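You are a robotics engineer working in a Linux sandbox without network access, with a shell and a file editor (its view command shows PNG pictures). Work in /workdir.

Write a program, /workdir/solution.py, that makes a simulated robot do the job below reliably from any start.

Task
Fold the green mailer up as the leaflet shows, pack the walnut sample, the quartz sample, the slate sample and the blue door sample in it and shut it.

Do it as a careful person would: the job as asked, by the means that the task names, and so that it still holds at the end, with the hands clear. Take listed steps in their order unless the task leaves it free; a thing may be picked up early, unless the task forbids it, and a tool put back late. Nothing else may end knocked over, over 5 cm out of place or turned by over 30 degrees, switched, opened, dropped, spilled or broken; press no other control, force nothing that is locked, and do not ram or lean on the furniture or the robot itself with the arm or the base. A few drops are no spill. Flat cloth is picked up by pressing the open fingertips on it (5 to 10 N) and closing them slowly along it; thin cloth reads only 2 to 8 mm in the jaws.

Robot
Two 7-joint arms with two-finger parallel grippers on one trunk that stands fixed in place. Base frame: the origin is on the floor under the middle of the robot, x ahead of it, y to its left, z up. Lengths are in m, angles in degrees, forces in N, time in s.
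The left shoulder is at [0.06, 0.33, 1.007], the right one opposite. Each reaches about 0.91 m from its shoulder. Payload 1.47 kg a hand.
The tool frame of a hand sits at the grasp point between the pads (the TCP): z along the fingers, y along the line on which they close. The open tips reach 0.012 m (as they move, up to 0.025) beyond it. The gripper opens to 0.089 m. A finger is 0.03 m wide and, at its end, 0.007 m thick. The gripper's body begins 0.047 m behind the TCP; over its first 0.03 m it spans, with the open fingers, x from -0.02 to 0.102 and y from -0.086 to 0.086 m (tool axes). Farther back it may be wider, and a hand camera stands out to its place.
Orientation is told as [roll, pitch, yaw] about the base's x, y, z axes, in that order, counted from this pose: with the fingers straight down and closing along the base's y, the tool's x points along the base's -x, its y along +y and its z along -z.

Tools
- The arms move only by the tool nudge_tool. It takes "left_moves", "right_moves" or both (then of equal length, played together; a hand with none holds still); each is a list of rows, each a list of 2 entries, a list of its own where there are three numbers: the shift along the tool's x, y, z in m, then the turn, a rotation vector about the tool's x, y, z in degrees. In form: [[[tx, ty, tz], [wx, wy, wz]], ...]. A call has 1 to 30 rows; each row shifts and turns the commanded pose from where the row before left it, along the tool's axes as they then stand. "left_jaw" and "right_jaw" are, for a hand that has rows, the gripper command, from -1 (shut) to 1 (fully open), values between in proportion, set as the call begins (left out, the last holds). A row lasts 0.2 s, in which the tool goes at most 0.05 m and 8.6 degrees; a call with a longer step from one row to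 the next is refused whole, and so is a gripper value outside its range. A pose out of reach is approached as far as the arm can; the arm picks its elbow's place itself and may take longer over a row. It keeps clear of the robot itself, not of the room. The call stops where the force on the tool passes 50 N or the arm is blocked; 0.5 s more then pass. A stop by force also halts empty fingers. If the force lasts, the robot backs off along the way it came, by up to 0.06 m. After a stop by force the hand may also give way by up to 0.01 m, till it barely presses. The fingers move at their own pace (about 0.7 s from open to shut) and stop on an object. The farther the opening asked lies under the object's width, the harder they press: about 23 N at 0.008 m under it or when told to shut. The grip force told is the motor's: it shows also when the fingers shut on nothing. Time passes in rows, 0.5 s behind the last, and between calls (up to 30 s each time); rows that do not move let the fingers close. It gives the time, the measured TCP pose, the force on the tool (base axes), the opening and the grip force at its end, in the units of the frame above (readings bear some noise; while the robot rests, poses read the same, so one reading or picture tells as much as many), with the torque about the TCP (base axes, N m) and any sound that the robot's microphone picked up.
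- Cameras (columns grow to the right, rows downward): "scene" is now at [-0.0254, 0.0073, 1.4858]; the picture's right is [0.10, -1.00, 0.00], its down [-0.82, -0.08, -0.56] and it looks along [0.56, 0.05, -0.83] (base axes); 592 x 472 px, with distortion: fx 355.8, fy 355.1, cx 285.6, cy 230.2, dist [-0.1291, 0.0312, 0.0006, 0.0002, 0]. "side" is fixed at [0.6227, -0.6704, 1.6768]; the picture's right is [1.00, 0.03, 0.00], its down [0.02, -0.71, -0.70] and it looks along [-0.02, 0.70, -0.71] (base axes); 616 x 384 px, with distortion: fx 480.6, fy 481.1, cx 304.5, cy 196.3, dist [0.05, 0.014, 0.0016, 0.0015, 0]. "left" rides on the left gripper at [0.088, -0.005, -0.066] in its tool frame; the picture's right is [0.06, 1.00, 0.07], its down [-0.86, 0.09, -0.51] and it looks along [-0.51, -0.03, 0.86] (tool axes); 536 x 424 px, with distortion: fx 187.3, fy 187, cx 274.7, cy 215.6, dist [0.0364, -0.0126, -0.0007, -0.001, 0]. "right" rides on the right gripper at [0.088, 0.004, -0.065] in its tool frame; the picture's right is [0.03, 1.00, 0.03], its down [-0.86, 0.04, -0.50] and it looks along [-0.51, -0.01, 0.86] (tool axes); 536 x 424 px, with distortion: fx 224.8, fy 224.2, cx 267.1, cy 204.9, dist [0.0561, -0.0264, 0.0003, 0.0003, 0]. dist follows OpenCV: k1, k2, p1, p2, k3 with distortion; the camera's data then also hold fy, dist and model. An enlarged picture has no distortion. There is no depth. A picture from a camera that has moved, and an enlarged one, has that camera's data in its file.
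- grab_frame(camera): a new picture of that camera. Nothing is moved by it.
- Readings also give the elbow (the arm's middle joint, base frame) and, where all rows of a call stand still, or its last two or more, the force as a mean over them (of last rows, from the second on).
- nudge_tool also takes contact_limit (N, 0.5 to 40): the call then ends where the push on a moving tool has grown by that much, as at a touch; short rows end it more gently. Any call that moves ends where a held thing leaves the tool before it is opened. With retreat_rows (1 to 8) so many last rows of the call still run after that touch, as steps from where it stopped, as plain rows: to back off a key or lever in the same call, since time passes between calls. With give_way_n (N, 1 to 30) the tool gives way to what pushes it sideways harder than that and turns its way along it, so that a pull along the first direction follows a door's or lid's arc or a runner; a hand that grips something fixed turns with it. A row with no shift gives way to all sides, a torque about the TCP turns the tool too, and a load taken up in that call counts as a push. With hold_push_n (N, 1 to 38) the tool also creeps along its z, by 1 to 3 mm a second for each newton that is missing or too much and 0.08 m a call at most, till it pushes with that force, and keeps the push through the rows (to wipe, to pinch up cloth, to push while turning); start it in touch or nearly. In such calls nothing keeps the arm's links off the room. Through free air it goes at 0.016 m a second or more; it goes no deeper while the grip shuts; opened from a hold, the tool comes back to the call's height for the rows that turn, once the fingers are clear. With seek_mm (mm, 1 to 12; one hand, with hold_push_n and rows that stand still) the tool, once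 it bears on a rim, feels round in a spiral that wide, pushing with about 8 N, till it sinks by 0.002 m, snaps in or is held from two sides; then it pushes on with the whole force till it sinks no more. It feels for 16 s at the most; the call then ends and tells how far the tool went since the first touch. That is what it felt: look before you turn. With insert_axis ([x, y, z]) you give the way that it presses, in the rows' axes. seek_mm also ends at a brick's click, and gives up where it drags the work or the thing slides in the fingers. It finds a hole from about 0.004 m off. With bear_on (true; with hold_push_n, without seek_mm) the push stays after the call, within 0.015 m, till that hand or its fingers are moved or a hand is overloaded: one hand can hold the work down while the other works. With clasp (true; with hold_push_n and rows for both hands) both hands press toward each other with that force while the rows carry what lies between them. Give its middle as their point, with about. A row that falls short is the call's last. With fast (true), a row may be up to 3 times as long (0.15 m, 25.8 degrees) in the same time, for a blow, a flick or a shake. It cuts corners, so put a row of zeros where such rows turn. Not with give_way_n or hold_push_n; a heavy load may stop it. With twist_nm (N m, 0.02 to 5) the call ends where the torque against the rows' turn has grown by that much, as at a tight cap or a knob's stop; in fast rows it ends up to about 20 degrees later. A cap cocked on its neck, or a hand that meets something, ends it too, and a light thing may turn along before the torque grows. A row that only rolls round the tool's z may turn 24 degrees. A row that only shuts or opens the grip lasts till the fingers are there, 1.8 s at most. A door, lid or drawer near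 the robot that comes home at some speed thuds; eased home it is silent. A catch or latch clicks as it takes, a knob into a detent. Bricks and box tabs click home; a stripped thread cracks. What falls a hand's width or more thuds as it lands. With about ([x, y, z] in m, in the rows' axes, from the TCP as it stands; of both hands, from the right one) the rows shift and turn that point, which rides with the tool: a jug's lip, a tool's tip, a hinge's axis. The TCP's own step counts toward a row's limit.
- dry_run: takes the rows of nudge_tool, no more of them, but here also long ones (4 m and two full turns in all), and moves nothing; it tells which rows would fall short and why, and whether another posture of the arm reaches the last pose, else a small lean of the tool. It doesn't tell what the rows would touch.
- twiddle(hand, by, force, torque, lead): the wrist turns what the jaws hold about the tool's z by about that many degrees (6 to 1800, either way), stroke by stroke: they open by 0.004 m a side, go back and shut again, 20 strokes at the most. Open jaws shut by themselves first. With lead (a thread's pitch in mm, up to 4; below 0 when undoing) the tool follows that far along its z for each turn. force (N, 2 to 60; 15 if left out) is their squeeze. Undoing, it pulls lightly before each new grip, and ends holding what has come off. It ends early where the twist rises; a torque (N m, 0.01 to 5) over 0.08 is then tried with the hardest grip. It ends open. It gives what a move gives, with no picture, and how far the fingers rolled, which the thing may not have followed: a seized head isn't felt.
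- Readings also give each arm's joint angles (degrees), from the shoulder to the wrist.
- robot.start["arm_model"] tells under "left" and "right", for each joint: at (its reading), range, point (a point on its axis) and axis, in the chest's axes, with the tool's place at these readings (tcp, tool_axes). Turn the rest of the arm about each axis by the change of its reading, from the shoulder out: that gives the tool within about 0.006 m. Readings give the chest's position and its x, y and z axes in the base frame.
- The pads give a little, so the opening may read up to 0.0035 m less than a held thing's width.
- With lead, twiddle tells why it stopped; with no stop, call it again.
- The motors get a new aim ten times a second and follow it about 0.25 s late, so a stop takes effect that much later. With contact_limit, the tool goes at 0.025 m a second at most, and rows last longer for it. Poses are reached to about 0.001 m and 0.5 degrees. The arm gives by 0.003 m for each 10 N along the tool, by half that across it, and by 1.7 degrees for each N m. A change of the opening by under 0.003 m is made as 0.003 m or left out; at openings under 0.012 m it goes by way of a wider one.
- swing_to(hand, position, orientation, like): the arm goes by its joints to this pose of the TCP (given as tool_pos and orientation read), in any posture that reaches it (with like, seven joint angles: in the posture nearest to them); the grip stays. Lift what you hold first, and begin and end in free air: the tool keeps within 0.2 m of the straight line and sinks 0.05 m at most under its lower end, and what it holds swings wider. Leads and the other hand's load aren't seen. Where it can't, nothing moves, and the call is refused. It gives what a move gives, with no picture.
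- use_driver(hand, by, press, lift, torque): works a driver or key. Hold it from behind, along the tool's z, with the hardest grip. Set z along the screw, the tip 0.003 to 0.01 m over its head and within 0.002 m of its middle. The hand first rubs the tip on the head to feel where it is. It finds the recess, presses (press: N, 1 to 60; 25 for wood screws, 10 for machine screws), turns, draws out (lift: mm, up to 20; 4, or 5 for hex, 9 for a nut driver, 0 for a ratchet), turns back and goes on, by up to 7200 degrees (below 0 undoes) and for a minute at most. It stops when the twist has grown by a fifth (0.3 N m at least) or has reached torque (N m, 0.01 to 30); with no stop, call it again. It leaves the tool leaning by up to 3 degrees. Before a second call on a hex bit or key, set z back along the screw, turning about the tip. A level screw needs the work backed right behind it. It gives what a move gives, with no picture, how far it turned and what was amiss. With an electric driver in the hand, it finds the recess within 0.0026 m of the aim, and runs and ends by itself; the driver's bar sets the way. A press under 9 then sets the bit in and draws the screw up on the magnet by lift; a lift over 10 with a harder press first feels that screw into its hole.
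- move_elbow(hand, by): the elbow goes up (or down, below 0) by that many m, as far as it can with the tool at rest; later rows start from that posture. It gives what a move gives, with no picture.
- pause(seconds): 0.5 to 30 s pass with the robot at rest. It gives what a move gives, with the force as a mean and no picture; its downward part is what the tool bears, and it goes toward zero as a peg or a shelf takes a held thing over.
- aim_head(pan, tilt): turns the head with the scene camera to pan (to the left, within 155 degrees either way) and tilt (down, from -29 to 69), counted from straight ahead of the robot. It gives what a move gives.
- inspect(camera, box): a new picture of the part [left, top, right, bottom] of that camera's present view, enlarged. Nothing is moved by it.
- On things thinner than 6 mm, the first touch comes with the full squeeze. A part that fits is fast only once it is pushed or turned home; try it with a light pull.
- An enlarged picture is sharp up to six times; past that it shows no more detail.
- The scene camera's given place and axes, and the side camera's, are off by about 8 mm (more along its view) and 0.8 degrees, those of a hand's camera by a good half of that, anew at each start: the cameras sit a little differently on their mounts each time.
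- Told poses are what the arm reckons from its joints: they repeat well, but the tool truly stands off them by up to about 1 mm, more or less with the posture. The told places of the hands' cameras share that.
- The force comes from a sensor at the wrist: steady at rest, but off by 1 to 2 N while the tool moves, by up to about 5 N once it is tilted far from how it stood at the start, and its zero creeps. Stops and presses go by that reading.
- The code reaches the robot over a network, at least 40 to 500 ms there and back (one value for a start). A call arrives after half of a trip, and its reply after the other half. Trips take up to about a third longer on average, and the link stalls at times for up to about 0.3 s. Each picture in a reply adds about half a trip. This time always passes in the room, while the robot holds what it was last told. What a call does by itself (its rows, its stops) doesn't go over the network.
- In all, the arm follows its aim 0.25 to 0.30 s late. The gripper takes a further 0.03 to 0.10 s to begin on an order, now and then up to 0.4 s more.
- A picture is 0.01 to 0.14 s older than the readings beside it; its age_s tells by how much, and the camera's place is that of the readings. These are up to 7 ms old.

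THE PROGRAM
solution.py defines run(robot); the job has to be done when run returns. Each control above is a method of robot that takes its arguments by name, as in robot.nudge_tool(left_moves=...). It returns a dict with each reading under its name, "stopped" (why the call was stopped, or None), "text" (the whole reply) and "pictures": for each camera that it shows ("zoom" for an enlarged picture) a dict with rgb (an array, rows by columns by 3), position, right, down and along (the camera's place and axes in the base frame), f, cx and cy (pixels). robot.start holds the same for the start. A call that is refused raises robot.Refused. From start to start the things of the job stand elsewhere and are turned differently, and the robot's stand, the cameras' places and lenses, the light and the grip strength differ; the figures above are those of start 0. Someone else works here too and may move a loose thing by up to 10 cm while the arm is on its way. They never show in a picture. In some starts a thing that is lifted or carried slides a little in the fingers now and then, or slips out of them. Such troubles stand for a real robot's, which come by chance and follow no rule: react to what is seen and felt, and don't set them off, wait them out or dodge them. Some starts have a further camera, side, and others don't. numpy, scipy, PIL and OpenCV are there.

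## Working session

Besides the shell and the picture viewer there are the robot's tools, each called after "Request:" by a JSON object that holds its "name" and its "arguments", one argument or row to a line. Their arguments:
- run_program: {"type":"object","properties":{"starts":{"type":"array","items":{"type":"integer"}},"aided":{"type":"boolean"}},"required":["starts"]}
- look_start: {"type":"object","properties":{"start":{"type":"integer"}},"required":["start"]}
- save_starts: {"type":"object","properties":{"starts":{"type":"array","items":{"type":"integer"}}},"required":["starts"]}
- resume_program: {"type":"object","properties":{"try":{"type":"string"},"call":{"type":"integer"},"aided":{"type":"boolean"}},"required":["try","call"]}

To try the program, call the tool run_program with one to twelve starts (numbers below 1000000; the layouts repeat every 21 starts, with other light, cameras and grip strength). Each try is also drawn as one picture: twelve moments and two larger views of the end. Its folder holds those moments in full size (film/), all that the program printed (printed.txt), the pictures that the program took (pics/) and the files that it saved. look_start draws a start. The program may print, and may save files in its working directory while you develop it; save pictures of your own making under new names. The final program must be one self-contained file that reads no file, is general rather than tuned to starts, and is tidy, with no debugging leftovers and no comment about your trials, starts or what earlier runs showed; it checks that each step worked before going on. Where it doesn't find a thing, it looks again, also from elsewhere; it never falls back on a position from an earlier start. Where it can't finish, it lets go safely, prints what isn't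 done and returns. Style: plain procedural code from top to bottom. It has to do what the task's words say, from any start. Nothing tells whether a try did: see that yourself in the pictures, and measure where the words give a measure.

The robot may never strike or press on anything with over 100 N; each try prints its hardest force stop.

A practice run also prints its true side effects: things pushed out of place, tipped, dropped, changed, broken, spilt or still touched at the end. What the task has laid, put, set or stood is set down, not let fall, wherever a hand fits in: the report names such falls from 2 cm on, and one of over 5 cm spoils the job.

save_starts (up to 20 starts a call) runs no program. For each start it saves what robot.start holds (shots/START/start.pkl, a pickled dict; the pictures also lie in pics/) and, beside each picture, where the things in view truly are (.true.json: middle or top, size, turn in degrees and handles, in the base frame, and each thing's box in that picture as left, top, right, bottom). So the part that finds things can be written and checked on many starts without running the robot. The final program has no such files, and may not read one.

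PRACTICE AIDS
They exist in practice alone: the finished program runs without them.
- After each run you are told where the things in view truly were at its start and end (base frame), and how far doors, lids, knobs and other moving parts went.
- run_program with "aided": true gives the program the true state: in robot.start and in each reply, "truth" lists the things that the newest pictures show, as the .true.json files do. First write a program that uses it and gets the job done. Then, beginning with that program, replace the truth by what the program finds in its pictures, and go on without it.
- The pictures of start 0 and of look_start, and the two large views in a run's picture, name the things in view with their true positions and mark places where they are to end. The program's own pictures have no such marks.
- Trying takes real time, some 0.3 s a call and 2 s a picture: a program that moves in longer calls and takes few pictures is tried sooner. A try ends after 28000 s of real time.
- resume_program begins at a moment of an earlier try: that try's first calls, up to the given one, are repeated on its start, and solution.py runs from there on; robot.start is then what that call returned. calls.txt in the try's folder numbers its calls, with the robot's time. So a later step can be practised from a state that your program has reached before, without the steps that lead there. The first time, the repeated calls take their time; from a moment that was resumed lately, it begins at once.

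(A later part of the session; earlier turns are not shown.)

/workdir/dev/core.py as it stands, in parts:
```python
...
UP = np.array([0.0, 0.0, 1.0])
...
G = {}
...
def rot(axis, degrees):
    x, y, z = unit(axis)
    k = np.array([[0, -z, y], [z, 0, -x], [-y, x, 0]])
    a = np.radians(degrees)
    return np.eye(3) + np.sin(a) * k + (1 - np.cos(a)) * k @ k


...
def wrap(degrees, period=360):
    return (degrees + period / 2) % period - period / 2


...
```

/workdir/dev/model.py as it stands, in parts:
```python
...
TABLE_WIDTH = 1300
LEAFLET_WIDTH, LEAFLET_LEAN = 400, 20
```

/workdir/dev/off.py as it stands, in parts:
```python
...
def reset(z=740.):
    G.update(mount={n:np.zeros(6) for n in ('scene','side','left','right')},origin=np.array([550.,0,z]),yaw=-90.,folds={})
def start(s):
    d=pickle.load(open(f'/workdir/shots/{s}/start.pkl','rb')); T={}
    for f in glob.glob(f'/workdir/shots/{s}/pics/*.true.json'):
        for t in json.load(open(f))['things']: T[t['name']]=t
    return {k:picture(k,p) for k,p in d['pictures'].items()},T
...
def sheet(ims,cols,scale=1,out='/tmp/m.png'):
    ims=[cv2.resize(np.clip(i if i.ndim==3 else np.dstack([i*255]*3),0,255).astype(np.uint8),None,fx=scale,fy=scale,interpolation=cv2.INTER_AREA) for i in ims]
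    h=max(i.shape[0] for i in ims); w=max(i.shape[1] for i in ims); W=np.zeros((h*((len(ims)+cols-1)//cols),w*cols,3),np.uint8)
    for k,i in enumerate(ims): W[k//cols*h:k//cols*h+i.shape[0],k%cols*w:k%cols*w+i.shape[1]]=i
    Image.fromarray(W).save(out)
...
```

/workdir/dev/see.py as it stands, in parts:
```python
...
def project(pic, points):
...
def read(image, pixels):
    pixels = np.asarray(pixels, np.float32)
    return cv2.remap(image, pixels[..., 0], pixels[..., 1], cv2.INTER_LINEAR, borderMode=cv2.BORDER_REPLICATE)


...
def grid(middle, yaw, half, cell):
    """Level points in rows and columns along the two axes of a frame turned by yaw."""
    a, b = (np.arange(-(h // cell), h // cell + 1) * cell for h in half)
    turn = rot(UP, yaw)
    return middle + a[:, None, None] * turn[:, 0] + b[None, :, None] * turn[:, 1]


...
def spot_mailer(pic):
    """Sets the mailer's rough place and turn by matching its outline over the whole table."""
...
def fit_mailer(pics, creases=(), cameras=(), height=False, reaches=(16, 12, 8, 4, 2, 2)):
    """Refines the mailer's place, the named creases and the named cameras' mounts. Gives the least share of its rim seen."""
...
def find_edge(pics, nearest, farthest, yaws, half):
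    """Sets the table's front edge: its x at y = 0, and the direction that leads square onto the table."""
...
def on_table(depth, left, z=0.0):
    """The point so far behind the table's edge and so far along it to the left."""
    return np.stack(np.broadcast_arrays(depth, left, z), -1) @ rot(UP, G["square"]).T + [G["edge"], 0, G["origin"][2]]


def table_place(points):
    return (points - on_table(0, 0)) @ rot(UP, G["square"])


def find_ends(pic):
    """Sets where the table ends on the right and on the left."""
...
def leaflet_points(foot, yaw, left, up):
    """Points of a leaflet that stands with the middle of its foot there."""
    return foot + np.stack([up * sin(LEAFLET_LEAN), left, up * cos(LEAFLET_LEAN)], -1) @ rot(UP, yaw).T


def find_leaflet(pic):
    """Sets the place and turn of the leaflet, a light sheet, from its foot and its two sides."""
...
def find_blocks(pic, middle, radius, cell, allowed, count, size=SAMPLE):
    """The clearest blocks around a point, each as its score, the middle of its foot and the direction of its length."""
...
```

View /tmp/m.png

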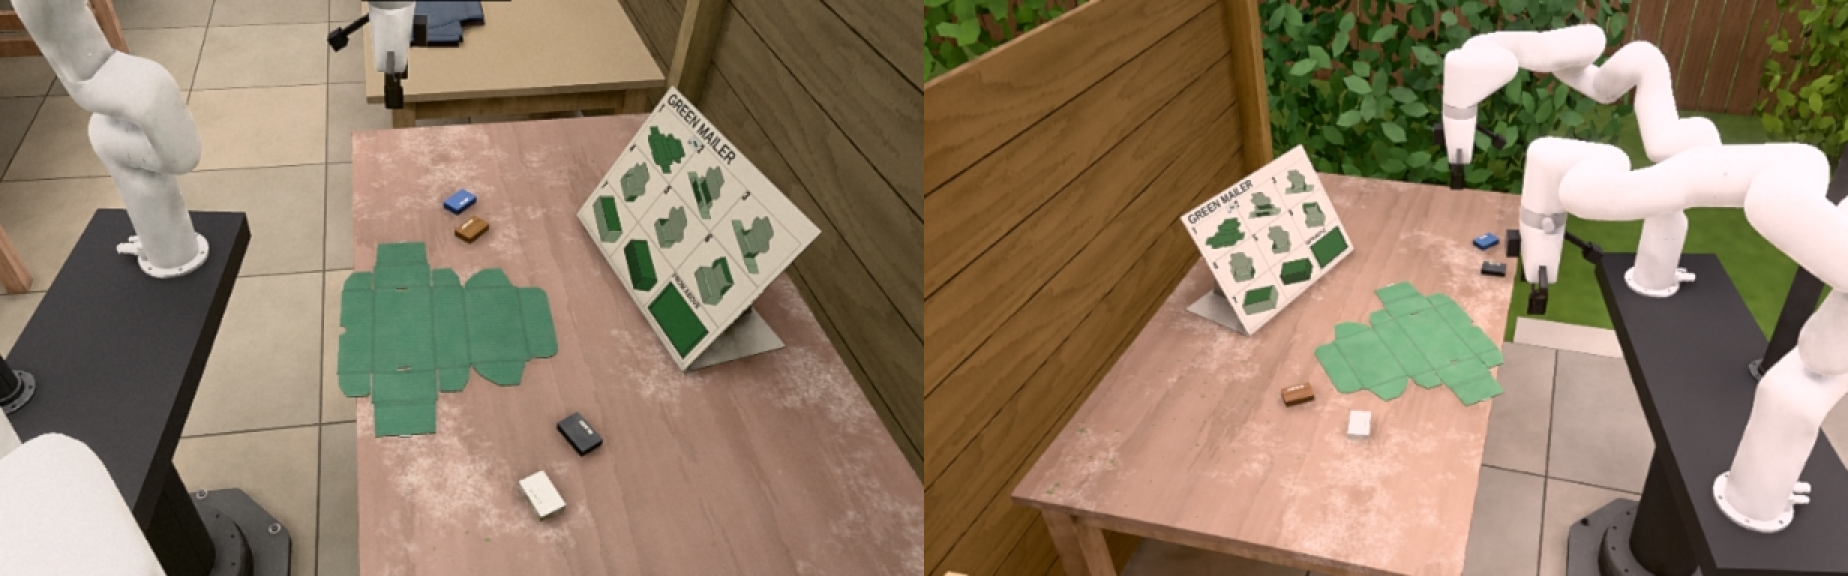

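```bash
cd /workdir/dev && sed -i 's/= 400, 20/= 412, 30/' model.py && cat >> off.py <<'EOF'
def topview(p,blocks=()):
    pts=grid(np.array([700,0,G['origin'][2]]),180,(450,1000),4); im=read(p['rgb'],project(p,pts)).copy()
    f=lambda q:(int((1000-q[1])/4),int((1148-q[0])/4))
    a,b=G['ends']; cv2.polylines(im,[np.array([f(on_table(*k)) for k in ((500,a),(0,a),(0,b),(500,b))])],False,(255,0,0))
    cv2.line(im,*[f(q) for q in leaflet_points(*G['leaflet'],np.array([-206,206]),np.zeros(2))],(255,0,255))
    for s,q,y in blocks: cv2.circle(im,f(q),12,(255,255,0)); cv2.putText(im,f'{100*s:.0f}',f(q+[0,-50,0]),0,0.4,(255,255,0))
    return im
def off_blank(points,margin):
    q=(points-G['origin'])@rot(UP,G['yaw'])
    return ~np.any([(abs(q[:,0])<a+margin)&(q[:,1]>b-margin)&(q[:,1]<c+margin) for a,b,c in ((220,-50,50),(130,-105,185),(80,0,260))],0)
EOF
cat > t1.py <<'EOF'
from off import *
ims=[]
for s in range(int(sys.argv[1]),int(sys.argv[2])):
    P,T=start(s); reset(); p=P['scene']; t0=time.time(); spot_mailer(p); fit_mailer([p],height=True,reaches=(6,4,2,2)); dz=G['origin'][2]-1000*T['green mailer']['foot_top_z'][0]
    find_edge([p],240,560,np.arange(-22,22.1,0.5),420); find_ends(p); t1=time.time(); ls=find_leaflet(p); t2=time.time()
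    def allowed(q):
        t=table_place(q); l=(q-G['leaflet'][0])@rot(UP,G['leaflet'][1])
        return (t[:,0]>10)&(t[:,0]<620)&(t[:,1]>G['ends'][0])&(t[:,1]<G['ends'][1])&~((l[:,0]>-10)&(abs(l[:,1])<215+0.3*l[:,0]))&off_blank(q,0)
    B=find_blocks(p,np.array([500,0,G['origin'][2]]),760,4,allowed,6); t3=time.time()
    tr=[t for n,t in T.items() if n.endswith('sample') and 'centre' in t and 'goal' not in n]
    o=[]
    for sc,q,y in B:
        t=min(tr,key=lambda t:np.linalg.norm(1000*np.array(t['centre'][:2])-q[:2])); d=np.linalg.norm(1000*np.array(t['centre'][:2])-q[:2])
        o.append(f"{t['name'][0] if d<40 else '-'}{100*sc:.0f}"+(f"({wrap(y-t['yaw'],180):.0f})" if d<40 else ''))
    print(s,f"dz {dz:.0f} edge {G['edge']:.0f} {G['square']:.1f} ends {G['ends'][0]:.0f} leaf {ls:.2f} {table_place(G['leaflet'][0])[:2].round()} {G['leaflet'][1]-G['square']:.0f}",*o)
    ims.append(topview(p,B))
print(t1-t0,t2-t1,t3-t2); sheet(ims,4)
EOF
python3 t1.py 0 21
```

```text
0 dz 7 edge 444 8.5 ends -536 leaf 0.23 [490. 210.] 10 b48(0) -43 w40(-1) s33(-4) -29 q29(2)
1 dz -12 edge 421 13.0 ends -484 leaf 0.17 [526.  88.] -18 -53 -47 -46 -45 s44(76) b44(2)
2 dz -8 edge 368 2.0 ends -596 leaf 0.21 [508. 120.] 8 b42(1) -41 w39(-31) -38 -37 -35
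3 dz 13 edge 472 -13.0 ends -788 leaf 0.18 [ 496. -162.] -22 -51 -45 b43(2) -41 s39(2) q38(-48)
4 dz 15 edge 447 -14.0 ends -868 leaf 0.19 [ 472. -236.] -6 -47 b45(0) s43(6) -43 -41 -38
5 dz 32 edge 364 8.0 ends -632 leaf 0.23 [520. 102.] 0 b54(-1) -45 -44 -40 -40 -38
6 dz -2 edge 410 2.0 ends -548 leaf 0.16 [496.  60.] 22 -65 b49(5) -43 -42 -41 -40
7 dz 9 edge 424 -7.0 ends -712 leaf 0.22 [520.  82.] -16 w47(84) -46 -46 -40 -37 -37
8 dz 0 edge 416 -11.5 ends -728 leaf 0.24 [532. -66.] 12 -61 b54(1) -45 -44 -43 -39
9 dz 8 edge 402 8.5 ends -492 leaf 0.23 [532. 212.] 16 b48(-1) -40 -39 -39 -36 -36
10 dz -10 edge 341 -7.5 ends -716 leaf 0.21 [496. -72.] -10 b62(0) w49(1) -45 -37 -36 -36
11 dz 1 edge 360 9.0 ends -616 leaf 0.21 [520.  52.] -16 w48(49) b46(-4) -44 -44 s42(1) -40
12 dz 6 edge 446 -3.0 ends -624 leaf 0.23 [502. -64.] -10 b45(1) -39 -38 s35(5) -34 -32
13 dz 17 edge 429 14.5 ends -528 leaf 0.24 [538.  62.] 10 -44 -39 -38 s38(-7) -33 b32(0)
14 dz -2 edge 384 7.5 ends -540 leaf 0.15 [496. 236.] 6 b55(1) -46 -45 s44(7) -42 -40
15 dz -5 edge 367 13.0 ends -520 leaf 0.18 [514. 154.] 6 b59(-16) -48 s46(0) -45 -43 -42
16 dz 21 edge 367 -11.0 ends -680 leaf 0.23 [454. -12.] -14 -48 q41(0) -37 s37(0) -35 -34
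17 dz -9 edge 386 9.0 ends -640 leaf 0.18 [448. 112.] 6 b51(-5) -45 -42 -40 -40 -40
18 dz -0 edge 359 12.0 ends -660 leaf 0.25 [538. -28.] 6 b41(-1) -40 s40(5) -40 -38 -38
19 dz 13 edge 369 13.0 ends -532 leaf 0.24 [538. 232.] -6 -51 -50 b50(5) -42 w41(-3) -39
20 dz -10 edge 412 -13.0 ends -820 leaf 0.20 [ 496. -164.] -10 b50(-7) w44(2) -41 -41 -41 -40
0.8931405544281006 1.6254937648773193 1.1547083854675293
```

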